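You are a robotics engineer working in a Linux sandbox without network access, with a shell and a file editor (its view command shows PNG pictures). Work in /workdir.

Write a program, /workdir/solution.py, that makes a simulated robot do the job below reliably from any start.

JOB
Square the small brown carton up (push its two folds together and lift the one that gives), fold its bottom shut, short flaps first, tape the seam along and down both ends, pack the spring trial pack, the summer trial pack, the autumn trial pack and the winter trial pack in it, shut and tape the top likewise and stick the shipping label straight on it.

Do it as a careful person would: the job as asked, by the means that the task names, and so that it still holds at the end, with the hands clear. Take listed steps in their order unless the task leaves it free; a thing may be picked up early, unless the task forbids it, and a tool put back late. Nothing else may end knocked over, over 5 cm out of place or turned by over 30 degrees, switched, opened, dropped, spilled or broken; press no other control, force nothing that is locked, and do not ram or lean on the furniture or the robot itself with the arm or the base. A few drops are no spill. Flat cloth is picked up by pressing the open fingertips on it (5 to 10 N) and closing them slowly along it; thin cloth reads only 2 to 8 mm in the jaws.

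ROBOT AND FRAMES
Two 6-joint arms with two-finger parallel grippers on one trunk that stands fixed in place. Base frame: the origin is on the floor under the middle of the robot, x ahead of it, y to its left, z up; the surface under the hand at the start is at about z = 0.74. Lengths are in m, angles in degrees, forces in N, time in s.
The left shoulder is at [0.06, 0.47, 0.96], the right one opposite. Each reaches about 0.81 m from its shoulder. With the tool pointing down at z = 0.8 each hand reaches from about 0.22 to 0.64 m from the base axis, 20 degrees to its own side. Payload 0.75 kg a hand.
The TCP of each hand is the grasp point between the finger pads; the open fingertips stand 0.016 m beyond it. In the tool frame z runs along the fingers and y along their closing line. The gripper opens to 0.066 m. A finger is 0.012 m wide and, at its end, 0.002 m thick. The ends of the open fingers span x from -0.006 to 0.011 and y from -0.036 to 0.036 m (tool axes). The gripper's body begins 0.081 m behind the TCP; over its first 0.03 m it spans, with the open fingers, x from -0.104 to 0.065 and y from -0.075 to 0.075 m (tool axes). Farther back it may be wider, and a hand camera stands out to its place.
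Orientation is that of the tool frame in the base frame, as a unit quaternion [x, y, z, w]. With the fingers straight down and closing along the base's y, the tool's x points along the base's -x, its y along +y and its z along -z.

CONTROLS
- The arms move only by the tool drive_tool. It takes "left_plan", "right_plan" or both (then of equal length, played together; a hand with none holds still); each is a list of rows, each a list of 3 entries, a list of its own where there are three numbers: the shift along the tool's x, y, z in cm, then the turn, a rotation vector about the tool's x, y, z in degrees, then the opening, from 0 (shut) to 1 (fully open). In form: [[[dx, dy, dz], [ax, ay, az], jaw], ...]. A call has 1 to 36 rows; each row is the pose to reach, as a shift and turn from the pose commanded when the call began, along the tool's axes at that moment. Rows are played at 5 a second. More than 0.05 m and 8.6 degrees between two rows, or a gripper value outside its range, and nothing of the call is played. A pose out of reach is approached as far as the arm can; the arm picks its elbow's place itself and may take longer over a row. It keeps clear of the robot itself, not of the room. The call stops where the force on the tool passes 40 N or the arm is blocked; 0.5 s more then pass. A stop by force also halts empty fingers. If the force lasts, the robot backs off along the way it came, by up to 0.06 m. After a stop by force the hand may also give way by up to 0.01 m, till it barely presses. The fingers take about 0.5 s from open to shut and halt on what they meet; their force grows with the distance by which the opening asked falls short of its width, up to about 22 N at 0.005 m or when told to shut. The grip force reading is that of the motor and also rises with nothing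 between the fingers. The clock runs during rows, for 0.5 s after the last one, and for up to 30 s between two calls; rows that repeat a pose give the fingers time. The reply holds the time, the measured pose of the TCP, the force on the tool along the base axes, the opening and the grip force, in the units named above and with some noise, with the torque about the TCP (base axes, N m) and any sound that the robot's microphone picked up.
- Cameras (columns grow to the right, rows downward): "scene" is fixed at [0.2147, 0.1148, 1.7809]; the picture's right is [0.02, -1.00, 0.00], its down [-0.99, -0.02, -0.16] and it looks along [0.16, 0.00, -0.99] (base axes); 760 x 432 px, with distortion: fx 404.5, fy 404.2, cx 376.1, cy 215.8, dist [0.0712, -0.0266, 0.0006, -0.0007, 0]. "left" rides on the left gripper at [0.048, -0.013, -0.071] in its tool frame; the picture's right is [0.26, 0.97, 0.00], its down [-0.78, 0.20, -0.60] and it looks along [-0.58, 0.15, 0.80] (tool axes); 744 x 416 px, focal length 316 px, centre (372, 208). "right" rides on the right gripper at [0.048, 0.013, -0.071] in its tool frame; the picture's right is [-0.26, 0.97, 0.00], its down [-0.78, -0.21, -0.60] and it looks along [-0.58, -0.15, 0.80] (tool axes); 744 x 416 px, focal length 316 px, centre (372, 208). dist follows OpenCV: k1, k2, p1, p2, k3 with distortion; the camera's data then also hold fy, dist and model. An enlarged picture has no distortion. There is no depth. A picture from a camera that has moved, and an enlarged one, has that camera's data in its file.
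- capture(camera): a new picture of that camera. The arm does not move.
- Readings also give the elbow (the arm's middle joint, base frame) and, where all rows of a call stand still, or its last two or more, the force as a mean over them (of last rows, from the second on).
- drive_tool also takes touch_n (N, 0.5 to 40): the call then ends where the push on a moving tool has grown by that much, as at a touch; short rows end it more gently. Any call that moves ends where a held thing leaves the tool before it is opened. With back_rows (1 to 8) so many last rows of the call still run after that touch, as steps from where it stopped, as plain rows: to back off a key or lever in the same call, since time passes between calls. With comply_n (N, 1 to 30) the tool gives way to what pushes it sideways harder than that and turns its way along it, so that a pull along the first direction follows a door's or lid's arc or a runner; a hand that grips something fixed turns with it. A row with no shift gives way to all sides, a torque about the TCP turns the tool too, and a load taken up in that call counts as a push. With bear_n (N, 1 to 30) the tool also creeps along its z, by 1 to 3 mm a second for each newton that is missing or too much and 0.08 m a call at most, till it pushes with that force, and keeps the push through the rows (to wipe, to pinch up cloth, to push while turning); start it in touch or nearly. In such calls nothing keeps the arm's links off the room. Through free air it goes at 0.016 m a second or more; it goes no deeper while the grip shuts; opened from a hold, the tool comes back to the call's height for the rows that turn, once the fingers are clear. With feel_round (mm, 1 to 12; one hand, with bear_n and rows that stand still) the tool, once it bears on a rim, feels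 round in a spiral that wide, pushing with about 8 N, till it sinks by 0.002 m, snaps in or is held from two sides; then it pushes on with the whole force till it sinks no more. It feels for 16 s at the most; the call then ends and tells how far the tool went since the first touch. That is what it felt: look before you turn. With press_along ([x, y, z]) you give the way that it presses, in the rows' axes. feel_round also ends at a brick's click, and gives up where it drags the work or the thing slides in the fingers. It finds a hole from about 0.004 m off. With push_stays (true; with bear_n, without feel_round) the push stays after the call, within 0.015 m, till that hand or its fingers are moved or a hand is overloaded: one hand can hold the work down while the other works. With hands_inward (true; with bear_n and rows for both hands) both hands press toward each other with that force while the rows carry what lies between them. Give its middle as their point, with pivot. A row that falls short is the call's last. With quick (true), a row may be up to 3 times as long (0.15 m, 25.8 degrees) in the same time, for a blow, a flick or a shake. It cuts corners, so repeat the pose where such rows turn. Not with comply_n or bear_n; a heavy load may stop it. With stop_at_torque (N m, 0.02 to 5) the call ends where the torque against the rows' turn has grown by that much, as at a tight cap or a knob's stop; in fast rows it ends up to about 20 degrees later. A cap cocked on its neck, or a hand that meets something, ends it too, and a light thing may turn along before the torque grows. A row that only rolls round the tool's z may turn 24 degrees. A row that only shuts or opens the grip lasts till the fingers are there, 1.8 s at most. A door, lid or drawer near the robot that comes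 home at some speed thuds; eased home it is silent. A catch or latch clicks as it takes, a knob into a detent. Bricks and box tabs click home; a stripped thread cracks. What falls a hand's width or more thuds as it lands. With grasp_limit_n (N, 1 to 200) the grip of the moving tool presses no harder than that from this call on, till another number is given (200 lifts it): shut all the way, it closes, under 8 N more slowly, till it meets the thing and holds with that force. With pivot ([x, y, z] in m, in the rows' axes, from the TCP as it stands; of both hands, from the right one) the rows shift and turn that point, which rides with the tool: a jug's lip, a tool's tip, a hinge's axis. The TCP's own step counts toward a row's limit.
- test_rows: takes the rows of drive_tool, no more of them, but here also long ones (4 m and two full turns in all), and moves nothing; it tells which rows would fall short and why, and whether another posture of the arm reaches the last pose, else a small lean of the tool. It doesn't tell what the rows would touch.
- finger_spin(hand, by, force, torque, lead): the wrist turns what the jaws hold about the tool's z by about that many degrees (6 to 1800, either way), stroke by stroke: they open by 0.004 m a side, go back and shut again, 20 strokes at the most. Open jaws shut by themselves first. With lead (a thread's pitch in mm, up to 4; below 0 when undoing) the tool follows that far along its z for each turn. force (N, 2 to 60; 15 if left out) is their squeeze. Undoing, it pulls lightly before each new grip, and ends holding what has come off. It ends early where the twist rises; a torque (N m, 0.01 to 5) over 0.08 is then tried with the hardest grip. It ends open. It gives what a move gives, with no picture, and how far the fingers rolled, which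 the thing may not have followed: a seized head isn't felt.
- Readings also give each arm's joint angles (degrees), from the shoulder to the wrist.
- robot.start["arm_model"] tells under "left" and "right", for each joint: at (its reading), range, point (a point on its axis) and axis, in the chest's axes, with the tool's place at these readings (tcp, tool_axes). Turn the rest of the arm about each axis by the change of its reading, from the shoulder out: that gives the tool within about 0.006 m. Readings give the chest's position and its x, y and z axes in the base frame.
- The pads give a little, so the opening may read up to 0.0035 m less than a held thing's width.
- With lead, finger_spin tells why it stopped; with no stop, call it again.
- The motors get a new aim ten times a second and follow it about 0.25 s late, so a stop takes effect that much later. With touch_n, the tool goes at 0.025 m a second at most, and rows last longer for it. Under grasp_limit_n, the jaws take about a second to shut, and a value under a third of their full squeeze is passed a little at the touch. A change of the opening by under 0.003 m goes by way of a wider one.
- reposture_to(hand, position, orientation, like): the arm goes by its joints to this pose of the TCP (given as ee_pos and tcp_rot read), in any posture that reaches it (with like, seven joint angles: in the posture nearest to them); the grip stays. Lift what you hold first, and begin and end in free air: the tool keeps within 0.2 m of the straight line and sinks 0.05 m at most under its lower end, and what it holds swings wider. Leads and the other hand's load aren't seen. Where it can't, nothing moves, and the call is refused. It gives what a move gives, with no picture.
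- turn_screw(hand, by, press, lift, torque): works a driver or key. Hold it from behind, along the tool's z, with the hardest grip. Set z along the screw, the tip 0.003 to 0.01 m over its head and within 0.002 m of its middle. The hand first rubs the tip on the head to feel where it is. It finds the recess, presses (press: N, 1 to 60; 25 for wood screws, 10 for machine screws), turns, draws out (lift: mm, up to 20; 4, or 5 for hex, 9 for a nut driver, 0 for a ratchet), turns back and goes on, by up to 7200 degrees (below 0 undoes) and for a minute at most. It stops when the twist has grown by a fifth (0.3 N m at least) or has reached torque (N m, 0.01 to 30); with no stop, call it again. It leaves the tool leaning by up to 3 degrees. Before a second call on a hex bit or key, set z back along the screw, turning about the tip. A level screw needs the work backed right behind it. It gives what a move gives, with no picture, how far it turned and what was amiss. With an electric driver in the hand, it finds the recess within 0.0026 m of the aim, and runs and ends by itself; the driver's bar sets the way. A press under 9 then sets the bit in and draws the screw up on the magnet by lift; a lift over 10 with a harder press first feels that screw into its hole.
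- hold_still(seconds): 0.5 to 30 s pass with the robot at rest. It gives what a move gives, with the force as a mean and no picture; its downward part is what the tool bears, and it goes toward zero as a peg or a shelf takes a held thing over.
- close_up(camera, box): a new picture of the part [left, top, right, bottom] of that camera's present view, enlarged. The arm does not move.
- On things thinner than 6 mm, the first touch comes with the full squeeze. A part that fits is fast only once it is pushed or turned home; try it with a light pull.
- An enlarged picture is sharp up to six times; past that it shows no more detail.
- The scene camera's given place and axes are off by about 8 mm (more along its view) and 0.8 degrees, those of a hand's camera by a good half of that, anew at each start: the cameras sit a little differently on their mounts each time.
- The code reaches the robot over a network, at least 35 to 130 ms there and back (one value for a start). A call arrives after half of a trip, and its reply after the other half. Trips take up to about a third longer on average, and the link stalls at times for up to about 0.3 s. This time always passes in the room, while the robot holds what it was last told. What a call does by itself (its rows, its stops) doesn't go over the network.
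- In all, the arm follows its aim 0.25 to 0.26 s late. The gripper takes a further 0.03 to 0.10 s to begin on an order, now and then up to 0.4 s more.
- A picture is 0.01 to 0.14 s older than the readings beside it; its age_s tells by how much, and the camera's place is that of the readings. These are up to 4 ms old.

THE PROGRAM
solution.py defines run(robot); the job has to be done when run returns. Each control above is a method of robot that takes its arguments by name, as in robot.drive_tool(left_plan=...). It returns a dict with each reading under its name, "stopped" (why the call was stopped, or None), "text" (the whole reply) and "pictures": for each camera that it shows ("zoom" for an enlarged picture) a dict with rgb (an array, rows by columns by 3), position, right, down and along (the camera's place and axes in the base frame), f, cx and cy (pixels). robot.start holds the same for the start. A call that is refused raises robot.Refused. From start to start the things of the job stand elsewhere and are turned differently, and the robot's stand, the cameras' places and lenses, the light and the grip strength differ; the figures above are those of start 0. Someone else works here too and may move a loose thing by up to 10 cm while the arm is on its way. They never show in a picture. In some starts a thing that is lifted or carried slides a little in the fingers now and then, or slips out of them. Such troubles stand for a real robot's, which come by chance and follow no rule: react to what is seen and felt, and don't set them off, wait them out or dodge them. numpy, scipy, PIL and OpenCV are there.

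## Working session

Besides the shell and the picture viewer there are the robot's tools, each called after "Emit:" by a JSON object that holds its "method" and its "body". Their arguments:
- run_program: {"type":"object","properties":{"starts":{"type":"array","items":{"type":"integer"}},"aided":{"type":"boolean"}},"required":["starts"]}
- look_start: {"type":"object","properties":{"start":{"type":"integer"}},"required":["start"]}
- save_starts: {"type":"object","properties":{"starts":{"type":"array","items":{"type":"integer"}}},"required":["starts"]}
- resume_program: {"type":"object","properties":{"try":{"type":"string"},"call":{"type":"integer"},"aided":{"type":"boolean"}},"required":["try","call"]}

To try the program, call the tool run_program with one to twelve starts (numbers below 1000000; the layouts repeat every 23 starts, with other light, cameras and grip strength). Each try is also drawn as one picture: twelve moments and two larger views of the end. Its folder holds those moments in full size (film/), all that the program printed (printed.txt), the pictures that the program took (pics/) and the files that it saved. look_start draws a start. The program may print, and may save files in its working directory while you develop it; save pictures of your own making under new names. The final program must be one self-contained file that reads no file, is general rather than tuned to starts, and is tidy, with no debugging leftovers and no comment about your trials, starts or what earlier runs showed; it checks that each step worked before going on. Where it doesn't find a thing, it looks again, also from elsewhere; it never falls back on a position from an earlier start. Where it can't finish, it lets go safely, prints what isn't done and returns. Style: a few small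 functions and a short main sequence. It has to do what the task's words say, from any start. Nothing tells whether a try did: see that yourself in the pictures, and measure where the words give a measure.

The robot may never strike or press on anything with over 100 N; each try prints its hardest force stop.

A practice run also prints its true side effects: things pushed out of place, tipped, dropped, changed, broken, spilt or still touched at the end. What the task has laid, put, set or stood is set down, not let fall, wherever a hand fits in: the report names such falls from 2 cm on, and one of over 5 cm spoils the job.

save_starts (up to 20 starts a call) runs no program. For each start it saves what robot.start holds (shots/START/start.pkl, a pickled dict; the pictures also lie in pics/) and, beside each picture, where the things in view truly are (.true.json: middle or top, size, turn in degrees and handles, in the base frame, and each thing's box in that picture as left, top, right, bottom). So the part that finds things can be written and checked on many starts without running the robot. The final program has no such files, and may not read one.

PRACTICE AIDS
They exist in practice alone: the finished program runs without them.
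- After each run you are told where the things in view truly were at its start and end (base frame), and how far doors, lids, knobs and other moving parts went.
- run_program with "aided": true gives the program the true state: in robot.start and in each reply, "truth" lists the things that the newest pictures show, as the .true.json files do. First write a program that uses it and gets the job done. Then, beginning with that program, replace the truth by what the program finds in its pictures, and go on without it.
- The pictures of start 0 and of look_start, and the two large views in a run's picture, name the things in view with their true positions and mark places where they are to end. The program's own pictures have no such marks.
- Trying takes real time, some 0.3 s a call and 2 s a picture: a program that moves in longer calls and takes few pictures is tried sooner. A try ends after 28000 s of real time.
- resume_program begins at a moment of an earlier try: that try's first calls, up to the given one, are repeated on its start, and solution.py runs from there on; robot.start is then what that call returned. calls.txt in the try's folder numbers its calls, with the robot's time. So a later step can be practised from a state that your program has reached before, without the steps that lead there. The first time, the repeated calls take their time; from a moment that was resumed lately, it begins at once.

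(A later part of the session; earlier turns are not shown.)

```bash
cd /workdir; cat src/job.py
```

```text
# ------------------------------------------------------------ shared moves

OPENING = (0.405, -0.06, -93, 0.13)    # x, y, heading and least distance from the table's edge: for the flat carton,
FOLDING = (0.34, 0.005, -86, 0.07)     # for work on its flaps, for packing
PACKING = (0.335, 0.04, -86, 0.065)
TAPING = (0.38, -0.13, -44, 0.11)      # and along its seam
FLIPPING = (0.52, -0.46, 0, 0.22)      # the same for turning the tape gun over


def site(eye, x, y, yaw, room):
    return place(max(x, eye.edge + room), y, yaw)


def inward(side):
    """Heading, in the carton's frame, from a hand's own end of the carton to its middle."""
    return 90 + 90 * mirror(side)


def both(rig, pose, *ways, **options):
    """Move both hands alike; pose(side, *way) gives a hand's pose and opening for each of the ways."""
    rig.move(**{s: [pose(s, *way) for way in ways] for s in SIDES}, **options)


def feel(rig, side, way, force=6):
    """Move until something is touched; False if nothing is."""
    return not rig.go(side, shift(way) @ rig.aim[side], step=0.004, touch_n=force)


def bear(rig, force, tries=7, **ways):
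    """Push on with one or both hands, each along its own way, until they read this force; returns what was added to the aims."""
    start = dict(rig.aim)
    for _ in range(tries):
        missing = {s: min(10, force + rig.force(s) @ way) for s, way in ways.items()}
        missing = {s: m for s, m in missing.items() if not -5 < m < 2.5}
        if not missing:
            break
        rig.move(**{s: reined(rig, s, pushing(rig, s, rig.aim[s], 0.7 * m * ways[s])) for s, m in missing.items()}, step=0.006)
    return {s: shift(rig.aim[s][:3, 3] - start[s][:3, 3]) for s in ways}


def pushing(rig, side, T, force):
    """Where to aim for a hand that is held at T to exert this force."""
    return shift(give(side, rig.angles(side), force)) @ T


def reined(rig, side, T):
    """The aim T, but not so far from the hand that the robot takes the arm for blocked."""
    lead = T[:3, 3] - rig.pose(side)[:3, 3]
    return shift(lead * min(0, 0.069 / np.linalg.norm(lead) - 1)) @ T


def settle(rig, side, T, tolerance=0.002):
    """Bring the measured pose to T by aiming off; returns that offset, which also holds for poses nearby."""
    for _ in range(4):
        error = T[:3, 3] - rig.pose(side)[:3, 3]
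        twisted = rotvec(T @ inv(rig.pose(side)))
        if np.linalg.norm(error) < tolerance and np.linalg.norm(twisted) < 2.5:
            break
        A = twist([0, 0, 0, *(0.7 * twisted)]) @ rig.aim[side]
        A[:3, 3] = rig.aim[side][:3, 3] + 0.9 * error
        rig.go(side, A)
    return rig.aim[side] @ inv(T)


def slide(rig, side, top, way, force=11):
    """Press the shut fingertips on the top of a thing and move it along the way."""
    away = top - shoulder(side)
    T = finger(top, heading(away), np.interp(np.linalg.norm(away), [0.59, 0.71], [18, 35]))
    rig.fly(**{side: lifted(T, 0.1)}, jaw=0.0)
    rig.go(side, lifted(T, 0.04), lifted(T, 0.004), step=0.015)
    bear(rig, force, **{side: -Z})
    rig.go(side, pushing(rig, side, shift(way) @ rig.aim[side], 5 * unit(way)), None, step=0.006)
    rig.go(side, lifted(rig.pose(side), 0.03), lifted(rig.pose(side), 0.12), step=0.015)
    park(rig, side)


def park(rig, *sides):
    rig.fly(**{s: rig.rest[s] for s in sides or SIDES}, jaw=1.0)


def drawn_up(side, T, height, reach=0.48):
    """The pose T lifted, and drawn in to within this reach of the shoulder."""
    away = (T[:3, 3] - shoulder(side)) * [1, 1, 0]
    return shift(height * Z - unit(away) * max(0, np.linalg.norm(away) - reach)) @ T


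def set_down(rig):
    """Lower what is carried until the hand sinks no further; one touch alone may be the joints' friction."""
    side, rig.load = rig.load[0], None
    for _ in range(5):
        height = rig.pose(side)[2, 3]
        feel(rig, side, (TABLE - height) * Z, 8)
        if height - rig.pose(side)[2, 3] < 0.006:
            return


def let_go(rig):
    """Set down what is carried, ease the fingers open, draw both hands back and park them."""
    if rig.load:
        set_down(rig)
    back = {s: rig.pose(s) @ shift(0, 0, -0.05) for s in SIDES}
    for ways in ({s: (rig.pose(s), min(1.0, rig.width(s) / JAW + 0.25)) for s in SIDES}, back,
                 {s: lifted(T, max(0.0, 1.03 - T[2, 3])) for s, T in back.items()}):
        try:
            rig.move(**ways, step=0.012)
        except Stopped:
            continue
    for s in SIDES:
        rig.repose(s, rig.rest[s], posture(s, rig.rest[s]))
    park(rig)


def persist(rig, eye, step, *arguments, tries=4):
    """Do a step; where it goes wrong, let go and start it afresh from what is then seen."""
    while True:
        try:
            return step(rig, eye, *arguments)
        except (Failed, rig.robot.Refused) as trouble:
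            print("%s: %s" % (step.__name__.replace("_", " "), trouble))
            let_go(rig)
            tries -= 0.5 if isinstance(trouble, Slipped) else 1
            if tries <= 0:
                raise


def approach(rig, find, T, above, jaw=1.0):
    """Bring both hands to above(side, T) and look again, following the thing if it has been moved."""
    for _ in range(4):
        rig.fly(**{s: above(s, T) for s in SIDES}, jaw=jaw)
        T, before = find(), T
        if close(T, before, 0.015, 6):
            return T
    raise Failed("the carton does not stay where it was seen")


def get_bearings(rig, eye):
    eye.choose_rest()
    park(rig)
    eye.calibrate(eye.show("left") + eye.show("right"))
    eye.find_edge()
    for s in SIDES:
        eye.trim_wrist(s)


# ------------------------------------------------------------------- packs

def outline(P, size, n=5):
    """Points all over the footprint of a thing."""
    grid = np.linspace(-0.5, 0.5, n)
    return apply(P, [[a * size[0], b * size[1], 0] for a in grid for b in grid])


def gap(P, size, points):
    """Least distance from the points to a block that stands at P."""
    p = apply(inv(P), points) - [0, 0, size[2] / 2]
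    return np.linalg.norm(np.maximum(np.abs(p) - np.array(size) / 2, 0), axis=1).min()


def strain(T, others=()):
    """How hard a pose is for the left arm: zero in the middle of its range and well clear of other things."""
    q, hand = posture("left", T), apply(T, np.vstack([BODY, PRONGS]))
    room = min([hand[:len(BODY), 2].min() - TABLE] + [gap(P, size, hand) for P, size in others])
    if margin(q) < 2 or room < 0.004:
        return np.inf
    return max(0, 45 - q[2]) + max(0, 25 - margin(q)) + max(0, 20 - q[4]) + 0.03 * abs(q[5]) + max(0, 30 - 1500 * room)


def easiest(P, grips, others=()):
    """Of grips (cost, pose in the pack's frame), the pose that suits the arm best, and what it costs in all."""
    best = None, np.inf
    for cost, grip in sorted(grips, key=lambda g: g[0]):
        if cost < best[1]:
            cost += max(strain(P @ grip, others), strain(lifted(P @ grip @ shift(0, 0, -0.075), 0.05)))
            best = (grip, cost) if cost < best[1] else best
    return best


def any_grips(size):
    return [(0.4 * abs(lean) + 1.5 * abs(tilt) + 300 * abs(off),
             turn(Z, way) @ shift(off, 0, size[2] - 0.004) @ turn(X, tilt) @ turn(Y, 180 - lean))
            for way in (90, -90) for lean in range(-49, 50, 7) for tilt in (0, -6, 6, -11, 11, -16, 16) for off in (0, -0.022, 0.022)]


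def packing_grips(size):
    """Upright and off the pack's middle, so that the gripper's body fits between the carton's short flaps."""
    return [(0, turn(Z, way) @ shift(0.022, 0, size[2]) @ turn(Y, 180)) for way in (90, -90)]


def pull_free(rig, P, size, others):
    """Press on a pack that the fingers cannot get at, and slide it to where they can."""
    def cost(way):
        Q = shift(way) @ P
        return easiest(Q, packing_grips(size), others)[1] + 1000 * (gap(Q, size, points) < 0.003) + 200 * np.linalg.norm(way)

    points = np.vstack([outline(Q, s, 9) for Q, s in others])
    ways = [far * np.array([cosd(a), sind(a), 0]) for far in (0.06, 0.045, 0.03) for a in (180, 150, 210, 120, 240, 90, 270)]
    slide(rig, "left", apply(P, size[2] * Z), min(ways, key=cost))


def take_pack(rig, eye, name, grips, others):
    """Lift a pack with the left hand; returns its size and the grip."""
    def over(back):
        return P @ grip @ shift(0, 0, -back)

    doubted = place(0, 0)
    for _ in range(5):
        P, size = eye.pack(name)
        grip, cost = easiest(P, grips(size), others)
        if cost > 55:
            pull_free(rig, P, size, others)
            continue
        rig.fly(lifted(over(0.075), 0.05), jaw=1.0)
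        rig.go("left", over(0.075))
        if eye.pack_stays(name, P, size) or close(P, doubted, 0.004, 3):
            break
        doubted = P
        rig.go("left", lifted(rig.aim["left"], 0.05))
        park(rig, "left")
    else:
        raise Failed("the fingers do not get at the %s pack" % name)
    for size in (size, size[::-1]):                       # its width tells whether it lies flat or on its side
        settle(rig, "left", over(0.04))
        if feel(rig, "left", 0.04 * over(0)[:3, 2], 14):
            raise Failed("a finger has come down on the %s pack" % name)
        rig.go("left", 0.0)
        if abs(rig.width("left") - size[0]) < 0.0065:
            rig.load = "left", "the %s pack" % name
            rig.go("left", lifted(over(0), 0.03), lifted(over(0.06), 0.07), step=0.015)
            return size, grip
        if abs(rig.width("left") - size[2]) > 0.0065:
            break
        grip = lifted(grip, size[0] - size[2])
        rig.go("left", 1.0)
    raise Failed("the %s pack is not between the fingers" % name)


def free_spot(eye, others, later, size, grip):
    """A place on the left of the table with room for the fingers, from where the pack can be packed."""
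    points = np.vstack([outline(P, s) for P, s in others])

    def room(P):
        x, y, _ = outline(P, size, 2).T
        return min(gap(P, size + [0.035, 0, 0], points), x.min() - eye.edge, 0.485 - y.max(), y.min() - 0.185)

    def worth(P):
        return 2000 * min(room(P), 0.025) - strain(P @ grip, others) - easiest(P, packing_grips(size), later)[1]

    spots = [place(x, y, yaw) for x in np.arange(0.27, 0.6, 0.02) for y in np.arange(0.22, 0.46, 0.02) for yaw in range(-180, 180, 30)]
    return max(sorted(spots, key=room)[-300:], key=worth)


def open_carton(B):
    """The room that the open carton takes."""
    return place(*numbers(B)), np.array([LENGTH + 0.03, WIDTH + 0.03, UPRIGHT + FLAP + 0.01])


def set_aside(rig, eye, name):
    """Move a pack that lies where the carton needs room, or that cannot be packed from where it lies."""
    (P, size), others = eye.pack(name), eye.obstacles(name)
    later = others + [open_carton(site(eye, *PACKING))]
    if outline(P, size, 2)[:, 1].min() > 0.18 and easiest(P, packing_grips(size), later)[1] < 45:
        return
    size, grip = take_pack(rig, eye, name, any_grips, others)
    grip = tool(grip[:3, 3], grip[:3, 2] * [0, 1, 1], y=X * np.sign(grip[0, 1]))
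    T = free_spot(eye, others, later, size, grip) @ grip
    rig.fly(lifted(T, 0.12))
    rig.go("left", lifted(T, 0.02), step=0.02)
    settle(rig, "left", lifted(T, 0.02), 0.004)
    feel(rig, "left", -0.03 * Z)
    rig.load = None
    rig.go("left", 1.0)
    rig.go("left", lifted(rig.aim["left"], 0.1), step=0.025)
    park(rig, "left")


def spread_flap(rig, eye):
    """Bend the far long flap outward, while the other hand holds the near one, so that the gripper fits in."""
    def at(side, B, out, z):
        return B @ finger([0, -mirror(side) * (HINGE[1] + out), z], inward(side), 25 if side == "right" else 38, 180)

    def pull(angle, force):
        far = at("left", B, JAW / 2 + 0.055 * sind(angle), 0.055 * cosd(angle))
        rig.move(pushing(rig, "left", far, force * B[:3, :3] @ [0, cosd(angle), -sind(angle)]),
                 pushing(rig, "right", at("right", B, JAW / 2, 0.028), -force * B[:3, 1]), step=0.008)
        far, near = (apply(inv(B) @ rig.pose(s), TIP * Z) for s in SIDES)
        return heading([far[2], far[1] - near[1] - JAW - WIDTH])

    B, (_, far) = eye.box(OPEN)
    if far < -12:
        return
    B, angle = approach(rig, lambda: eye.box(OPEN)[0], B, lambda s, B: at(s, B, 0, 0.14)), 0
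    rig.move([at("left", B, 0, 0.09), at("left", B, 0, 0.055)], [at("right", B, 0, 0.09), at("right", B, 0, 0.028)], step=0.015)
    for force in (4, 5, 6, 7.5, 9, 11):
        angle = pull(np.clip(angle + 24, 15, 52), force); log("   pull", force, round(angle), rig.force("left").round(), rig.force("right").round())
        if angle > 46:
            break
    rig.move([at("left", B, *w) for w in ((0.055, 0.048), (0.025, 0.055), (0.025, 0.12))],
             [at("right", B, *w) for w in ((0.028, 0.028), (0, 0.03), (0, 0.12))], step=0.012)
    park(rig)
    if eye.box(OPEN)[1][1] > -10:
        raise Failed("the long flap has not stayed open")


def put_in(rig, eye, name):
    """Set a pack on the lower of the two piles at the carton's ends."""
    piles = {end: sum(height for e, height in eye.packed.values() if e == end) for end in (1, -1)}
    end, B = min(piles, key=piles.get), eye.box(OPEN)[0]
    size, _ = take_pack(rig, eye, name, packing_grips, eye.obstacles(name) + [open_carton(B)])
    low, eye.packed[name] = 0.004 - HEIGHT + piles[end] + size[2], (end, size[2])

    def at(u, z):
        v, lean = np.interp(z, [-0.047, 0.013], [0.002, 0.014]), np.interp(z, [0.06, 0.14], [0, 14])
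        return B @ shift(0, v, z) @ turn([0.5, -1, 0], lean) @ turn(Z, 90 + 90 * end) @ shift(0.022 - u, 0, 0) @ turn(Y, 180)

    rig.go("left", drawn_up("left", rig.aim["left"], 0.09), step=0.025)
    rig.fly(at(0.035, 0.15))
    off = settle(rig, "left", at(0.035, 0.135), 0.003)
    rig.go("left", off @ at(0.035, low + 0.09), off @ at(0.035, low + 0.055), step=0.018)
    rig.go("left", off @ at(0.058, low + 0.048), off @ at(0.058, low + 0.02), off @ at(0.058, low), None, step=0.01)
    rig.load = None
    rig.go("left", 1.0)
    rig.go("left", off @ at(0.056, low + 0.03), off @ at(0.04, low + 0.06), off @ at(0.04, 0.14), step=0.02)
    park(rig, "left")


def pack(rig, eye, name):
    if name in eye.packed and eye.in_carton(name):
        return
    eye.packed.pop(name, None)
    put_in(rig, eye, name)
    if not eye.in_carton(name):
        raise Failed("the %s pack is not in the carton" % name)


# --------------------------------------------------- squaring the carton up

def drag_flat(rig, eye):
    """Press on the flat carton with both hands and slide it to where it is opened."""
    goal = site(eye, *OPENING)
    for _ in range(5):
        C = eye.tube(changed=True)[0]
        if close(C, goal, 0.02, 6):
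            return C
        by = wrap(heading(goal[:3, 0]) - heading(C[:3, 0]))
        by = np.clip(1.1 * by + np.clip(by, -4, 4), -56, 56)                  # the soft arms fall short

        def at(side, C, t, z):
            a, b = apply(C, [0.075, 0, 0.012]), apply(goal, [0.075, 0, 0.012])
< truncated lines 351-705 >
...s in the fingers."""
    def at(out, up, lean, roll=0.0, toward=None):
        return finger(end + [out, 0, up], heading(end - shoulder("right") if toward is None else toward), lean, roll) @ shift(TIP * Z)

    end = apply(G, HANDLE - 0.062 * X)
    T = at(0, 0, 48, toward=G[:3, 0])
    rig.repose("right", lifted(T, 0.07), posture("right", lifted(T, 0.07), True))
    rig.go("right", settle(rig, "right", lifted(T, 0.045)) @ T, 0.0, step=0.01); log("   flip", rig.width("right"))
    rig.go("right", at(0.03, 0.08, 62), at(0.1, 0.25, 90), at(0.1, 0.25, 90, 84), at(0.1, 0.25, 90, 166), step=0.02); log("   flip", rig.width("right"))
    rig.go("right", at(0.09, 0.18, 90, 166), at(0.02, 0.1, 75, 166), at(0, 0.008, 42, 166), None, step=0.008, angle=4); log("   flip", rig.width("right"), rig.force("right"), rig.pose("right")[:3, 3])
    rig.go("right", 1.0)
    rig.go("right", at(0, 0.08, 48, 166), step=0.015)
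    rig.repose("right", rig.rest["right"], posture("right", rig.rest["right"]))


def fetch_gun(rig, eye):
    """If the tape gun has slipped out of the hand, lay it back in its place, the right way up."""
    for _ in range(9):
        if eye.gun_place is None:
            return
        G, lie = eye.dropped_gun()
        goal = eye.gun_place if lie == "flat" else lifted(site(eye, *FLIPPING), 0.029)
        top = (G @ GUN_LIES[lie])[:3, 3] * [1, 1, 2] - TABLE * Z
        if lie == "on its rim":
            slide(rig, "right", top, G[:3, 1] * (0.09 if (inv(G) @ goal)[1, 3] > 0.05 else -0.09))
        elif not close(G, goal, 0.04, 20):
            if not drag_gun(rig, G, goal):
                slide(rig, "right", top, 0.1 * unit(goal[:3, 3] - G[:3, 3]), 16)
        elif lie == "over":
            flip_gun(rig, G)
        else:
            eye.gun_place = None
    raise Failed("the tape gun has not followed the hand")


def take_gun(rig, eye):
    """Lift the tape gun by its handle; returns the way back: the pose that took it, one high above and its joint angles."""
    for _ in range(4):
        G = eye.gun()
        T, q = gun_grip(G)
        rig.repose("right", lifted(T, 0.08), q)
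        if eye.gun_stays(G):
            break
        rig.repose("right", rig.rest["right"], posture("right", rig.rest["right"]))
    else:
        raise Failed("the tape gun does not stay where it was seen")
    behind = shift(-0.016 * G[:3, 0]) @ T                 # clear of the roll
    off = settle(rig, "right", lifted(behind, 0.05))
    rig.go("right", (off @ lifted(behind, 0.012), 0.85), off @ lifted(T, 0.002), step=0.012)
    settle(rig, "right", T)
    rig.go("right", 0.0); eye.note("grasp")
    if not 0.017 < rig.width("right") < 0.027:
        raise Failed("the tape gun's handle is not between the fingers")
    rig.load, eye.gun_place, high = ("right", "the tape gun"), G, drawn_up("right", T, 0.2, 0.4)
    q = follow("right", between(T, high, 0.02, 7), rig.angles("right"))[1]
    rig.go("right", lifted(T, 0.06), step=0.01)
    rig.go("right", high, step=0.02)
    return T, high, q


def return_gun(rig, eye, T, high, q):
    rig.glide(right=(high, q), rate=6)
    rig.go("right", lifted(T, 0.08), lifted(T, 0.04), step=0.02)
    rig.load = eye.gun_place = None
    rig.go("right", lifted(T, -0.003), None, step=0.006)
    rig.go("right", 1.0)
    rig.go("right", lifted(T, 0.12), step=0.015)
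    rig.repose("right", rig.rest["right"], posture("right", rig.rest["right"]))


class Roller:
    """The tape gun in the right hand, steered by its roller in the carton's frame."""

    def __init__(self, rig, B):
        self.rig, self.B = rig, B
        self.held = self.usual = inv(holding(45)) @ shift(0.004, 0, 0)
        self.sag, self.off = np.array([0, 0, 0.012]), np.zeros(3)         # how far to aim off: in free air, and on the carton
        self.force = 12.0                                                 # to aim for on the top

    def pose(self, p, pitch):
        """The tool's pose that has the roller at p and the gun pitched forward by so many degrees."""
        return self.B @ shift(p) @ turn(Y, pitch) @ tool([0, 0, 0], -Y, x=-Z) @ shift(-ROLLER) @ inv(self.held)

    def now(self):
        return apply(inv(self.B) @ self.rig.pose("right") @ self.held, ROLLER)

    def to(self, u, z, pitch, tries=0, step=0.012):
        """Go through free air to a place in the seam's plane, correcting for the arm's sag."""
        for k in range(tries + 1):
            self.rig.go("right", self.pose(self.sag + [u, 0, z], pitch), step=step, angle=6); self.note()
            error = [u, 0, z] - self.now()
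            if np.abs(error).max() > 0.05:
                raise Failed("the tape gun is caught")
            if np.abs(error).max() < 0.004 or k == tries:
                break
            self.sag = np.clip(self.sag + 0.7 * error, -0.025, 0.03)
        self.off = self.sag.copy()

    def line_up(self, eye):
        """Hover over the seam's right end until the roller is seen to be in line with it."""
        for _ in range(3):
            self.to(0.1, 0.03, -10, 1, 0.016)
            T = self.rig.pose("right")
            G, swing = eye.held_gun(T @ self.usual, self.B)
            self.held = inv(T) @ G @ turn(Y, min(-2, 6 - swing), ROLLER)          # the arm sags, and its reach is limited
            if abs(self.now()[1]) < 0.006:
                return

    def press(self, p, pitch, normal, force):
        """Roll to the point p on a face of the carton, pressing on that face."""
        rig, q = self.rig, self.rig.angles("right")
        swing = unit(np.cross(Y, apply(inv(self.B) @ self.pose([0, 0, 0], pitch), [0, 0, 0])))
        swing = swing * (swing @ normal)                  # the gun gives way in the fingers, about them
        T = self.pose(p + self.off - 0.002 * force * swing, pitch)
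        bent = yielding("right", q, -force * self.B[:3, :3] @ normal, apply(self.held, ROLLER))
        rig.go("right", biased("right", T, bent, q), step=0.008, angle=6)
        error = p - self.now()
        if normal @ Z:                                    # the top's height tells how far the gun stands out of the hand
            self.held = self.held @ shift(-np.clip(0.5 * error[2], -0.003, 0.003) * X)
            self.force = np.clip(force + 0.4 * (11 - GUN_WEIGHT - rig.force("right")[2]), 10, 22)
        else:
            error -= 0.85 * max(0, error @ normal) * swing / (swing @ normal)
        self.off += 0.6 * (error - (error @ normal) * normal); self.note(p, error)

    def rips(self):
        return len(re.findall(r"\brip\b", self.rig.last["text"]))

    def tape_top(self, start, end):
        """Roll along the seam; returns how often the tape is heard to unroll."""
        heard = 0
        for u in np.linspace(start, end, 2 + int((start - end) / 0.011)):
            self.press(np.array([u, 0.003, 0.0135]), -10, Z, self.force)
            heard += self.rips()
        return heard

    def tape_wall(self, normal, pitch, heights, forces, aside=0.0):
        """Roll along an end wall, pressing within these forces: enough to stick, too little to wrench the gun round."""
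        force, heard = forces[1], 0
        for z in np.linspace(*heights, 9):
            self.press(0.125 * normal + [0, aside, z], pitch, normal, force)
            force = np.clip(force + 0.5 * (7 - self.rig.force("right") @ self.B[:3, :3] @ normal), *forces)
            heard += self.rips()
        return heard

    def leave(self):
        """Draw the gun off the carton, to beyond its right end."""
        u, _, z = self.now()
        self.to(u + 0.015 * np.sign(u) * (z < 0.02), 0.05, -35 if u < -0.1 else 0, step=0.02)
        if u < 0:
            self.to(0.0, 0.06, -15, step=0.03)
        self.to(max(u, 0.17), 0.045, 0, step=0.03)

    def note(self, *a):
        pass


def hold_shut(rig, eye, B):
    """Press one long flap flat with each hand, then hold both with the left fingers astride the seam."""
    def press(side, B, v, z, jaw=0.0):
        return B @ (finger([0.02, -v, z], 165, 28, 180) if side == "right" else finger([-0.065, v, z], 0, 36)), jaw

    def fold(side, angle, radius, force):
        T, _ = press(side, B, HINGE[1] - radius * sind(angle) + 0.003 * cosd(angle), radius * cosd(angle) + 0.003 * sind(angle))
        return pushing(rig, side, T, force * B[:3, :3] @ [0, mirror(side) * cosd(angle), -sind(angle)])

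    B = approach(rig, lambda: eye.box(FOLDED)[0], B, lambda s, B: press(s, B, 0.05, 0.11)[0], 0.0)
    both(rig, press, (B, 0.05, 0.06))
    both(rig, fold, (38, 0.052, 0), (44, 0.052, 5.5), (58, 0.05, 6.5), (70, 0.046, 7), (82, 0.042, 7), (90, 0.04, 7), step=0.007)
    bear(rig, 17, left=-Z, right=-Z); eye.note("pressed")
    rig.go("left", *[press("left", B, 0.032 - 0.046 * jaw, 0.023, jaw) for jaw in (0, 0.25, 0.5, 0.75, 1)],
           press("left", B, -0.012, -0.002, 1.0), step=0.008)
    bear(rig, 18, left=-Z)
    rig.go("right", press("right", B, 0.036, 0.01), press("right", B, 0.04, 0.09), step=0.015)
    park(rig, "right")
    B = eye.box(SHUT)[0]
    _, v, z = apply(inv(B) @ rig.pose("left"), TIP * Z); log("   astride", round(1000 * v), round(1000 * z))
    if abs(v) > 0.032 or z > 0.021:
        raise Failed("the long flaps are not pressed flat")
    return B


def lay_tape(rig, eye, gun):
    """Roll the tape up the right end wall, along the seam and down the left end wall."""
    gun.line_up(eye)
    for aside in (0.003, 0.011, -0.004):
        gun.to(0.16, 0.035, 15, step=0.02)
        gun.to(0.155, -0.02, 30, step=0.02)
        gun.to(0.141, -0.056, 30, 1)
        heard = gun.tape_wall(X, 30, (-0.056, -0.002), (9.5, 11.5), aside)
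        gun.to(0.137, 0.028, 22)
        gun.line_up(eye)
        if heard > 1 + upright(gun.B):                    # upright, it starts on the bottom's tape
            break
    gun.to(0.1, 0.028, -10, 1)
    if gun.tape_top(0.1, 0.012) < 3:
        raise Failed("the tape does not stick")
    rig.go("left", lifted(rig.aim["left"], 0.07), step=0.008)
    aside = gun.B @ finger([-0.03, 0.052, 0.015], -62, 50)
    rig.go("left", (lifted(aside, 0.025), 0.0))
    settle(rig, "left", aside)
    rig.go("left", lifted(rig.aim["left"], -0.03), step=0.006)
    bear(rig, 18, left=-Z); eye.note("half", gun)
    gun.tape_top(0.004, -0.098)
    gun.to(-0.112, 0.028, -30)
    gun.to(-0.143, 0.015, -54)
    gun.to(-0.141, -0.005, -62, 1); eye.note("round", gun)
    gun.tape_wall(-X, -62, (-0.005, -0.062), (12, 12)); eye.note("down", gun)
    gun.to(-0.15, -0.03, -58)
    gun.to(-0.15, 0.035, -42, step=0.015)


def sealed(rig, eye):
    """Whether tape is seen along the seam and down both end walls."""
    B = eye.box(SHUT)[0]; log("  tape", ''.join('#' if t else '.' for t in eye.tape_on_top(B)))
    if eye.tape_on_top(B).mean() < 0.9:
        return False
    rig.fly(**{s: B @ turn(X, 12 * mirror(s)) @ finger([0.19 * mirror(s), 0, 0.02], inward(s), 15) for s in SIDES}, jaw=1.0)
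    walls = [eye.tape_on_wall(s, B) for s in SIDES]
    park(rig)
    return all(walls)


def tape_seam(rig, eye):
    if eye.tape_on_top(eye.standing).mean() > 0.6 and sealed(rig, eye):
        return
    fetch_gun(rig, eye)
    gun = Roller(rig, hold_shut(rig, eye, bring(rig, eye, FOLDED, TAPING, 0.018, 5)))
    way_back, T = take_gun(rig, eye), gun.pose([0.175, 0, 0.04], 10)
    rig.glide(right=(T, joints("right", T, EASY)), rate=6)
    try:
        lay_tape(rig, eye, gun)
    finally:
        if rig.load:
            gun.leave()
            return_gun(rig, eye, *way_back)
    rig.go("left", lifted(rig.pose("left"), 0.08), step=0.012)
    park(rig, "left")
    if not sealed(rig, eye):
        raise Failed("the tape does not run along the seam and down both ends")


# ------------------------------------------------------------------- label

def take_label(rig, eye):
    """Pinch the end of the label that stands out of the feeder and draw the label off."""
    def pinch(L, x, z=0.0):
        return L @ finger([x - LABEL[0] / 2, 0, z], 0, 70, -90)

    L = eye.label()
    rig.repose("left", pinch(L, -0.1, 0.17), posture("left", pinch(L, -0.1, 0.17), True))
    for _ in range(4):
        rig.fly(pinch(L, -0.05, 0.08), jaw=0.6, flipped=True)
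        L, before = eye.label(), L
        if close(L, before, 0.015, 6):
            break
    rig.go("left", pinch(L, -0.025))
    off = settle(rig, "left", pinch(L, -0.025))
    rig.go("left", off @ pinch(L, 0.018), 0.0, step=0.01); eye.note("pinched")
    rig.go("left", off @ pinch(L, -0.045, 0.015), off @ pinch(L, -0.1, 0.06), off @ pinch(L, -0.11, 0.16), step=0.01)


def put_label(rig, eye, L):
    """Lay the label down at L, hold it with the right hand while the left lets go, and smooth it on."""
    def hold(x, z):
        return L @ finger([0.018 - LABEL[0] / 2 + x, 0, z], 0, 70, -90)

    def rub(x, z, jaw=0.6):
        return L @ finger([x, 0, z], 180, 25, 180), jaw

    take_label(rig, eye)
    rig.fly(hold(0.02, 0.1), flipped=True)
    off = settle(rig, "left", hold(0.02, 0.085)); eye.note("hover")
    rig.go("left", off @ hold(0.02, 0.06), off @ hold(0.006, 0.03), off @ hold(0, 0.008), step=0.006); eye.note("laid")
    rig.fly(right=rub(0.03, 0.08)[0], jaw=0.6)
    rig.go("right", rub(0.03, 0.02))
    rig.go("right", rub(0.03, 0), step=0.006)
    down = bear(rig, 12, right=-Z)["right"][2, 3]; eye.note("held"); log("   down", down)
    rig.go("left", 0.2, off @ hold(-0.04, 0.006), step=0.005); eye.note("out")
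    rig.go("left", (off @ hold(-0.045, 0.008), 0.0), off @ hold(-0.045, -0.004), step=0.008)
    bear(rig, 16, left=-Z); eye.note("alone")
    rig.go("right", rub(0.03, 0.02))
    for jaw in (0.6, 0.25, 0.95):
        rig.go("right", rub(-0.052, 0.02, jaw), rub(-0.052, down, jaw), rub(0.062, down, jaw), rub(0.062, 0.02, jaw), step=0.01); eye.note("rubbed")
    rig.move(hold(-0.06, 0.16), rub(0.05, 0.08))
    rig.repose("left", rig.rest["left"], posture("left", rig.rest["left"]))
    park(rig); eye.note("end")


def stick_label(rig, eye):
    L = eye.box(SHUT)[0] @ shift(0, 0.026, BOARD / 2)
    if eye.label_on(L) is None:
        put_label(rig, eye, L)
    B = eye.box(SHUT)[0]
    L = eye.label_on(B @ shift(0, 0.026, BOARD / 2))
    if L is None:
        raise Failed("the label is not on the carton")
    print("The label lies %.1f degrees off the carton's length." % abs(heading((inv(B) @ L)[:3, 0])))


# --------------------------------------------------------------------- job

STEPS = ([("getting the bearings", get_bearings)] + [("making room", set_aside, name) for name in PACKS]
         + [("squaring the carton up", square_up), ("standing it on end", stand_on_end),
            ("folding the bottom", fold_flaps), ("taping the bottom", tape_seam),
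            ("turning it over", turn_over), ("opening the top", spread_flap)]
         + [("packing the %s pack" % name, pack, name) for name in PACKS]
         + [("folding the top", fold_flaps), ("taping the top", tape_seam), ("sticking the label on", stick_label),
            ("putting the tape gun back", fetch_gun)])
```

```bash
cd /workdir; sed -n 335,715p src/job.py
```

```text
# --------------------------------------------------- squaring the carton up

def drag_flat(rig, eye):
    """Press on the flat carton with both hands and slide it to where it is opened."""
    goal = site(eye, *OPENING)
    for _ in range(5):
        C = eye.tube(changed=True)[0]
        if close(C, goal, 0.02, 6):
            return C
        by = wrap(heading(goal[:3, 0]) - heading(C[:3, 0]))
        by = np.clip(1.1 * by + np.clip(by, -4, 4), -56, 56)                  # the soft arms fall short

        def at(side, C, t, z):
            a, b = apply(C, [0.075, 0, 0.012]), apply(goal, [0.075, 0, 0.012])
            toward, span = 90 * mirror(side) + by * (t - 0.5), np.interp(np.linalg.norm(a - shoulder(side)), [0.75, 0.83], [0.1, 0.16])
            p = a + t * (b - a) + [-span * cosd(toward), -span * sind(toward), z]
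            return finger(p, 50 * mirror(side), np.interp(np.linalg.norm(p - shoulder(side)), [0.62, 0.73], [25, 47]))

        C = approach(rig, lambda: eye.tube()[0], C, lambda s, C: at(s, C, 0, 0.1), 0.0)
        both(rig, at, (C, 0, 0.008))
        off = bear(rig, 15, left=-Z, right=-Z)
        both(rig, lambda s, t: off[s] @ at(s, C, t, 0.008), *[(t,) for t in np.linspace(0, 1, 7)], (1,), step=0.012)
        both(rig, at, (C, 1, 0.1))
        park(rig)
    raise Failed("the flat carton has not followed the hands")


def fingertip(rig, side):
    """Where the outer fingertip of a hand at a fold is read to be."""
    return apply(rig.pose(side), [0, -mirror(side) * rig.width(side) / 2, TIP])


def table_level(rig, *sides):
    """Touch the table; returns the height above it that is then read for the fingertips."""
    bear(rig, 12, **{s: -Z for s in sides})
    level = {s: fingertip(rig, s)[2] - TABLE for s in sides}
    if max(level.values()) > 0.015:
        raise Failed("the table is not under the fingers")
    return level


def close_in(rig, pose, heights, along):
    """Slant down and inward in short steps, so that no joint sticks, until both fingertips meet the folds at these heights.

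    Returns the heights and the distance from the folds that were then aimed at."""
    aims = {s: z + 0.003 for s, z in heights.items()}
    rig.move(**{s: [pose(s, 0.03, z + 0.016), pose(s, 0.042, z + 0.014), pose(s, 0.034, z)] for s, z in aims.items()}, step=0.012)
    for out in (0.028, 0.022, 0.016, *np.arange(0.01, -0.024, -0.005)):
        errors = {s: TABLE + z - fingertip(rig, s)[2] for s, z in heights.items()}
        aims = {s: np.clip(z + np.clip(0.7 * errors[s], -0.005, 0.0015), heights[s] - 0.01, heights[s] + 0.009) for s, z in aims.items()}
        rig.move(**{s: pose(s, out, z) for s, z in aims.items()}); log("   in %.3f" % out, *[np.round([1000 * (aims[s] - heights[s]), 1000 * (fingertip(rig, s)[2] - TABLE - heights[s]), rig.force(s) @ along], 1) for s in SIDES], np.linalg.norm(fingertip(rig, "left") - fingertip(rig, "right")).round(4))
        if out < 0.012 and (rig.force("right") - rig.force("left")) @ along > 11:
            return aims, out
    raise Failed("a finger has slipped over its fold")


def push_folds(rig, eye):
    """Push the two folds together and lift the right one, which gives; the carton then stays a little open."""
    def pad(C, out, z, lean=30, rolled=0.0):
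        """The left hand's outer finger at the left fold; rolling takes the other finger out of the wall's way."""
        T = finger([-LENGTH / 2 - out - 0.005 * rolled, 0, z], -20 * rolled, lean, 80 * rolled - 90)
        return C @ T @ shift(0, -JAW / 2, 0), 1.0

    def lift(C, out, z, angle=0):
        p = [LENGTH / 2 + WIDTH * cosd(angle) + out, 0, WIDTH * sind(angle) - 0.0003 * angle + z]
        return C @ finger(p, 180, np.interp(angle, [28, 50], [8, 25]), 90), 0.0

    def beside(side, C, out, z):
        return (pad if side == "left" else lift)(C, out, z)

    def squeeze(*ways):
        """Each way is the angle, the force and the left hand's attitude; returns how far apart the folds then are."""
        plans = {"left": [], "right": []}
        for angle, force, *attitude in ways:
            D = C @ shift(WIDTH / 2 * (1 - cosd(min(angle, 42))), 0, 0)
            down = 5 if attitude else 0.2 * force
            for s, (T, jaw), F in (("left", pad(D, 0, aims["left"], *attitude), force * C[:3, 0] - down * Z),
                                   ("right", lift(D, 0, aims["right"], angle), -force * C[:3, 0])):
                plans[s].append((pushing(rig, s, off[s] @ T, F), jaw))
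        rig.move(**plans, step=0.007, angle=6)
        return np.linalg.norm(fingertip(rig, "left") - fingertip(rig, "right"))

    C = approach(rig, lambda: eye.tube()[0], drag_flat(rig, eye), lambda s, C: beside(s, C, 0.024, 0.1)[0], 0.0)
    both(rig, beside, (C, 0.024, 0.008))
    level = table_level(rig, *SIDES); log(level)
    for height in (0.004, 0.005, 0.003):                  # the fold gives only if it is pushed between its two layers
        heights = {"left": level["left"] + height, "right": level["right"] + 0.0045}
        aims, out = close_in(rig, lambda s, out, z: beside(s, C, out, z), heights, C[:3, 0])
        off = {s: shift(mirror(s) * (out + 0.012) * C[:3, 0]) for s in SIDES}
        squeeze((0, 14))
        off = {s: T @ off[s] for s, T in bear(rig, 19, 2, left=C[:3, 0] - 0.2 * Z, right=-C[:3, 0]).items()}; log("h", fingertip(rig, "left")[2] - TABLE - level["left"], *[off[s][:3, 3] for s in SIDES]); eye.note(0)
        if (rig.force("right") - rig.force("left")) @ C[:3, 0] < 24:
            raise Failed("a finger has slipped over its fold")
        flat = np.linalg.norm(fingertip(rig, "left") - fingertip(rig, "right"))
        now = squeeze((10, 14), (21, 14)); log("span", flat, flat - now); eye.note(21)
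        if now < flat - 0.002:
            break
        squeeze((10, 10), (0, 4), (0, -8))
    else:
        raise Failed("the fold has not given")
    force = 7
    for ways in ([(22, 30 - 7 * t, t) for t in np.linspace(0, 1, 6)], [(32, 23, 1)], [(44, 25, 1)], [(56, 31, 1)], [(68, 36, 1)], [(80, 38, 1)]):
        squeeze(*[(angle, force, *attitude) for angle, *attitude in ways]); eye.note(ways[0][0]); log("      force", round(force, 1))
        force += 0.7 * (6 + 70 / ways[0][0] - rig.force("right") @ C[:3, 0])
    squeeze((60, force - 5, 36, 1), (42, force - 7, 33, 1))
    C = C @ shift(0.019, 0, 0)
    rig.move([pad(C, out, z, 30, 1) for out, z in ((0.01, 0.005), (0.03, 0.02), (0.04, 0.11))],
             [lift(C, *way) for way in ((0.008, 0, 28), (0.035, 0.006, 22), (0.035, 0.09, 22))], step=0.015)
    park(rig)


def overbend(rig, eye, C, start):
    """Raise the right fold between the open fingers and, bearing down on it, swing the carton well past square."""
    def brace(C, out, z):
        return C @ finger([-LENGTH / 2 - out, 0, z], -10, 38, -60), 0.0

    def astride(C, angle, drop, out=0.0):
        steep = max(angle, 60)
        u = LENGTH / 2 + WIDTH * cosd(angle) - min(drop, 0.027) * cosd(steep) / sind(steep)
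        return C @ finger([u + out, 0, max(0.025, WIDTH * sind(angle) - drop)], 180, 30, 90) @ shift(0, JAW / 2, 0)

    def beside(side, C, z):
        return brace(C, 0.016, z) if side == "left" else (astride(C, start, 0.038 - z, 0.035), 1.0)

    def swing(force, *ways):
        rig.go("right", *[pushing(rig, "right", off @ astride(C, *way), -force * C[:3, 0]) for way in ways], step=0.008)

    C, off = approach(rig, lambda: eye.tube()[0], C, lambda s, C: beside(s, C, 0.1)[0]), np.eye(4)
    both(rig, beside, (C, 0.008))
    table_level(rig, "left")
    C = C @ shift(-0.012, 0, 0)
    swing(7, *[(angle, 0.017) for angle in (start, 35, 48, 60) if angle >= start])
    for _ in range(8):
        u, _, z = apply(inv(C), fingertip(rig, "right")) - apply(inv(C), fingertip(rig, "left"))
        angle = heading([u - LENGTH, z]); eye.note(round(angle))
        if angle > 84:
            break
        off = shift((rig.aim["right"][:3, 3] - astride(C, angle, 0.017)[:3, 3]) * [1, 1, 0])
        swing(0, (min(angle + 12, 91), 0.017))
    else:
        raise Failed("the walls do not come upright")
    swing(0, (88, 0.03))
    off = bear(rig, 19, right=-Z)["right"] @ shift(off[:3, 3] / 2); eye.note(90)
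    top = fingertip(rig, "right")[2]
    rig.go("left", brace(C, 0.04, 0.015), brace(C, 0.11, 0.11), step=0.015); eye.note(91)
    for angle in (104, 116, 124, 131, 137, 143):          # the walls stop dead at 135 degrees
        swing(0, (angle - 4, 0.03), (angle, 0.03)); eye.note(angle); log("    sunk", top - fingertip(rig, "right")[2])
        if top - fingertip(rig, "right")[2] > 0.036:
            break
        off = bear(rig, 18, 1, right=-Z)["right"] @ off
    off = np.eye(4)
    swing(0, (120, 0.027), (100, 0.02, 0.005), (80, 0.01, 0.015), (80, -0.05, 0.03))
    park(rig)


def square_up(rig, eye):
    C, angle = eye.tube(changed=True)
    if angle < 9:
        push_folds(rig, eye)
        C, angle = eye.tube(changed=True)
    elif angle < 45 and not close(C, site(eye, *OPENING), 0.05, 18):
        drag_flat(rig, eye)
        C, angle = eye.tube()
    if 9 <= angle < 65:
        overbend(rig, eye, C, angle)
        C, angle = eye.tube(changed=True)
    if angle < 65:
        raise Failed("the carton has sprung back")


def stand_up(rig, eye):
    """Take the squared carton by its two near short flaps and stand it up with these flaps on top."""
    def middle():
        C, angle = eye.tube()
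        return C @ shift(0.085 * cosd(angle), 0, 0.076)

    def grip(side, M, back=0.0, jaw=0.0):
        lean = np.interp(eye.edge, [0.27, 0.315], [55, 68])
        return M @ finger([mirror(side) * 0.11, -0.095, 0.015], 90 + 12 * mirror(side), lean) @ shift(0, 0, -back), jaw

    M = approach(rig, middle, middle(), lambda s, M: grip(s, lifted(M, 0.1), 0.07)[0])
    both(rig, grip, (lifted(M, 0.022), 0.045, 1.0))
    both(rig, grip, (lifted(M, 0.005), 0, 1.0), step=0.012)
    rig.move(0.0, 0.0)
    if min(rig.width(s) for s in SIDES) < 0.001:
        raise Failed("a short flap is not between the fingers")
    foot = FLAP + HEIGHT / 2
    goal = shift(0, -0.018, foot) @ site(eye, *FOLDING) @ turn(Z, -3)
    swing = [lifted(T, TABLE + 0.03 + foot * sind(a) + WIDTH / 2 * cosd(a) - T[2, 3]) @ turn(X, -a)
             for T, a in zip(between(M, goal, 1, 1, 6), range(15, 91, 15))]
    both(rig, grip, (lifted(M, 0.04),), *[(T,) for T in swing], step=0.015, angle=5)
    eye.standing = lifted(goal, UPSIDE_DOWN - foot)
    both(rig, grip, (lifted(goal, 0.003) @ turn(X, -90),), step=0.008)
    rig.move(1.0, 1.0)
    both(rig, grip, (shift(-0.012, 0, 0.05) @ goal @ turn(X, -82), 0.015, 1.0), step=0.015)
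    park(rig)


def stand_on_end(rig, eye):
    if eye.standing is None:
        stand_up(rig, eye)
    eye.box(OPEN)


# -------------------------------------------------------- moving the carton

def upright(B):
    return B[2, 3] < TABLE + UPRIGHT + 0.01


def bring(rig, eye, state, goal, reach=0.02, angle=7):
    """Pinch the carton by its end walls and shift it until it stands at the goal; returns where it stands."""
    squeeze, up = (0.02, 0.006) if eye.packed else (0.013, 0.015)

    def pinch(side, B, inset, up=0.0):
        lean, swing, roll = (42, np.interp(eye.edge, [0.26, 0.32], [15, 26]), 180) if side == "right" else (30, 0, 0)
        wall = [mirror(side) * (HINGE[0] + BOARD / 2 - inset), 0, 0]
        return B @ shift(0, 0, up - HEIGHT / 2) @ turn(X, swing) @ finger(wall, inward(side), lean, roll)

    B = eye.box(state)[0]
    goal = aim = lifted(site(eye, *goal), B[2, 3] - TABLE)
    for _ in range(3):
        if close(B, goal, reach, angle):
            return B
        B = approach(rig, lambda: eye.box(state)[0], B, lambda s, B: pinch(s, B, -0.04, 0.11))
        both(rig, pinch, (B, -0.025))
        both(rig, pinch, (B, squeeze), step=0.008)
        both(rig, pinch, *[(T, squeeze, up) for T in [B] + between(B, aim, 1, 10)], (aim, squeeze), step=0.012, angle=5)
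        both(rig, pinch, (aim, 0), (aim, -0.028), step=0.008)
        both(rig, pinch, (aim, -0.028, 0.1))
        park(rig)
        B = eye.box(state, aim)[0]
        aim = shift(np.clip(goal[:3, 3] - B[:3, 3], -0.02, 0.02) / 2) @ goal
    if not close(B, goal, 2 * reach, 2 * angle):
        raise Failed("the carton has not followed the hands")
    return B


def roll_over(rig, eye):
    """Pinch the end walls between the shut fingertips, lift the carton and roll it onto its taped bottom."""
    def pinch(side, M, angle, inset=0.018):
        wall = [mirror(side) * (HINGE[0] + BOARD / 2 - inset), 0, 0]
        return M @ turn(X, -angle) @ finger(wall, inward(side), 90 - 38 * cosd(angle), 90 * mirror(side))

    B = bring(rig, eye, SHUT, FOLDING)
    B = approach(rig, lambda: eye.box(SHUT)[0], B, lambda s, B: pinch(s, lifted(B, 0.044), 0, -0.045), 0.0)
    start, end = B @ shift(0, -0.003, -0.061), lifted(site(eye, *PACKING), 0.07)
    high = lifted(end, 0.105)
    both(rig, pinch, (start, 0, -0.025))
    both(rig, pinch, (start, 0), step=0.008)
    both(rig, pinch, (lifted(start, 0.025), 0), (high, 0), step=0.02)
    both(rig, pinch, *[(high, a) for a in np.linspace(0, 180, 27)[1:]], angle=8.5)
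    eye.standing = lifted(end, UPRIGHT - 0.07)
    both(rig, pinch, (lifted(end, 0.03), 180), step=0.02)
    both(rig, pinch, (end, 180), (end, 180, 0), (end, 180, -0.025), step=0.008)
    both(rig, pinch, (lifted(end, 0.17), 180, -0.05))
    park(rig)


def turn_over(rig, eye):
    if not upright(eye.standing):
        roll_over(rig, eye)
    if eye.tape_on_top(eye.box(OPEN)[0]).mean() > 0.7:
        eye.standing = lifted(eye.standing, UPSIDE_DOWN - UPRIGHT)
        raise Failed("the carton has not turned with the hands")


# ------------------------------------------------------------------- flaps

def edge_grip(side, B, angle, u=0.085, jaw=0.0):
    """A hand on its own end of a long flap that is folded by the angle: the left takes the far flap."""
    m = mirror(side)
    return B @ shift(0, -m * HINGE[1], 0) @ turn(X, -m * angle) @ finger([m * u, 0, 0.05], inward(side), 78, 180), jaw


def fold_short_flaps(rig, eye, B, give):
    """Push both short flaps down; the right hand, astride the near long flap, then rolls that over them."""
    def left(B, u, z, jaw=1.0):
        return B @ finger([-u, 0.03 - jaw * JAW / 2, z], 0, 55, 180), jaw

    def right(B, u, z, jaw=1.0, angle=0):
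        return B @ shift(0, -HINGE[1], z) @ turn(X, -angle) @ finger([u, 0, 0.0003 * angle], 180, 48, 180), jaw

    def push(side, B, a, up=0.0, out=0.0):
        u, z = HINGE[0] + out - 0.04 * sind(a) + 0.004 * cosd(a), 0.04 * cosd(a) + 0.004 * sind(a) - 0.005
        return (left if side == "left" else right)(B, u, z + up)

    B = approach(rig, lambda: eye.box(OPEN)[0], B, lambda s, B: push(s, B, 0, 0.09, 0.035)[0])
    both(rig, push, (B, 0, 0.01, 0.025))
    both(rig, push, (B, 0, 0.008), (B, 25, 0.005), (B, 50), (B, 75, -0.002), (B, 90, -0.01), step=0.008); eye.note("short")
    rig.move([left(B, 0.07, -0.011, j) for j in (0.8, 0.6, 0.4, 0.2, 0, 0)] + [left(B, 0.066, -0.018 - give, 0)],
             [right(B, 0.073, -0.007 - give, j) for j in (0.85, 0.7, 0.55, 0.4, 0.25, 0.16)] + [right(B, 0.074, -0.012 - give, 0.16)], step=0.008)
    rig.go("right", right(B, 0.074, -0.015 - give, 0.16, 32), right(B, 0.074, -0.01 - give, 0.16, 50), 0.05, step=0.008, angle=5); eye.note("tucked")
    rig.go("left", left(B, 0.085, 0.015, 0), left(B, 0.14, 0.04, 0), step=0.015)
    return B, [right(B, 0.074, -0.012 - give, 0.12, 34), right(B, 0.074, -0.005, 0.16, 18), right(B, 0.08, 0.012, 0.4, 18)]


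def fold_long_flaps(rig, eye, B, far, unroll):
    """Roll both long flaps down by their ends, so that their creases give."""
    def grips(side, *angles):
        return [edge_grip(side, B, a) for a in angles]

    rig.go("left", edge_grip("left", B, far, 0.145, 0.8), step=0.015)
    rig.go("left", edge_grip("left", B, far, jaw=0.8), 0.0, step=0.012)
    if not 0.001 < rig.width("left") < 0.012:
        raise Failed("the far long flap is not between the fingers")
    rig.go("left", *grips("left", *np.linspace(far, 42, 5)[1:]), step=0.008, angle=6)
    rig.move(grips("left", 50, 55), unroll + [edge_grip("right", B, 18, 0.088, 0.55), 0.0], step=0.012); eye.note("out")
    rig.move(grips("left", 55, 55, 55, 65, 75, 88), grips("right", 20, 35, 50, 62, 74, 88), step=0.008, angle=6); eye.note("near")
    both(rig, edge_grip, (B, 65), (B, 42), (B, 40, 0.085, 0.35), (B, 40, 0.145, 0.35), step=0.012)
    rig.move(**{s: (lifted(edge_grip(s, B, 20, 0.15)[0], 0.05), 1.0) for s in SIDES})
    park(rig)


def fold_flaps(rig, eye):
    """Fold the flaps that are on top, the short ones first; the long ones spring back halfway and hold them."""
    bring(rig, eye, OPEN, FOLDING, 0.05, 14)
    B, (_, far) = eye.box(OPEN)
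    B, unroll = fold_short_flaps(rig, eye, B, 0.0 if upright(B) else 0.006)
    fold_long_flaps(rig, eye, B, far, unroll)
    if min(eye.box(FOLDED)[1]) < 26:
        raise Failed("the flaps have not stayed folded")


# -------------------------------------------------------------------- tape

def gun_grip(G):
    """The pose and posture that take the gun's handle, turned a little where that keeps the wrist off its limits."""
    options = []
    for by in range(-20, 21, 4):
        T = turn(Z, by, apply(G, HANDLE)) @ G @ holding(42)
        for near in ([0, 0, 90, 50, -30, 130], [0, 0, 90, 130, 30, 50]):
            q = [np.array(near, float)]
            for h in (0, 0.04, 0.08, 0.12):
                q.append(joints("right", lifted(T, h), q[-1]) if q[-1] is not None else None)
            if q[-1] is not None and q[1][3] > 0 and q[1][5] > -10:
                options.append((min(20, *[min(margin(p), abs(p[4])) for p in q[1:]]) - 0.4 * abs(by), T, q[3]))
    if not options:
        raise Failed("the tape gun is out of reach")
    return max(options, key=lambda o: o[0])[1:]


def holding(droop):
    """The tool's pose in the gun's frame."""
    return tool(HANDLE, [sind(droop), 0, -cosd(droop)], x=X)


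def drag_gun(rig, G, goal):
    """Take the lying gun by its handle from above and drag it to the goal; False if the handle is out of reach."""
    def ease(grip):
        q = posture("right", lifted(G @ grip, 0.09))
        return -99 if q is None else follow("right", [shift(0.015 * X) @ T @ grip for T in path], q)[0]

    path = [G] + between(G, goal, 0.015, 6)
    grip = max([shift(-0.025 * X) @ holding(droop) @ turn(Z, way) for droop in (0, 25, -20) for way in (0, 180)], key=ease)
    if ease(grip) < 2:
        return False
    rig.fly(right=lifted(G @ grip, 0.09), jaw=1.0)
    off = settle(rig, "right", lifted(G @ grip, 0.06))
    rig.go("right", off @ G @ grip, 0.0, step=0.01); log("   drag", rig.width("right"))
    rig.go("right", *[off @ lifted(T @ grip, 0.012) for T in path], None, step=0.012, angle=6)
    rig.go("right", 1.0)
    rig.go("right", lifted(rig.aim["right"], 0.08), step=0.015)
    park(rig, "right")
    return True


def flip_gun(rig, G):
    """Take the gun by the end of its handle, roll it over in the air and lay it down nose first; it pivots in the fingers."""
    def at(out, up, lean, roll=0.0, toward=None):
        return finger(end + [out, 0, up], heading(end - shoulder("right") if toward is None else toward), lean, roll) @ shift(TIP * Z)

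    end = apply(G, HANDLE - 0.062 * X)
    T = at(0, 0, 48, toward=G[:3, 0])
    rig.repose("right", lifted(T, 0.07), posture("right", lifted(T, 0.07), True))
    rig.go("right", settle(rig, "right", lifted(T, 0.045)) @ T, 0.0, step=0.01); log("   flip", rig.width("right"))
    rig.go("right", at(0.03, 0.08, 62), at(0.1, 0.25, 90), at(0.1, 0.25, 90, 84), at(0.1, 0.25, 90, 166), step=0.02); log("   flip", rig.width("right"))
    rig.go("right", at(0.09, 0.18, 90, 166), at(0.02, 0.1, 75, 166), at(0, 0.008, 42, 166), None, step=0.008, angle=4); log("   flip", rig.width("right"), rig.force("right"), rig.pose("right")[:3, 3])
    rig.go("right", 1.0)
```

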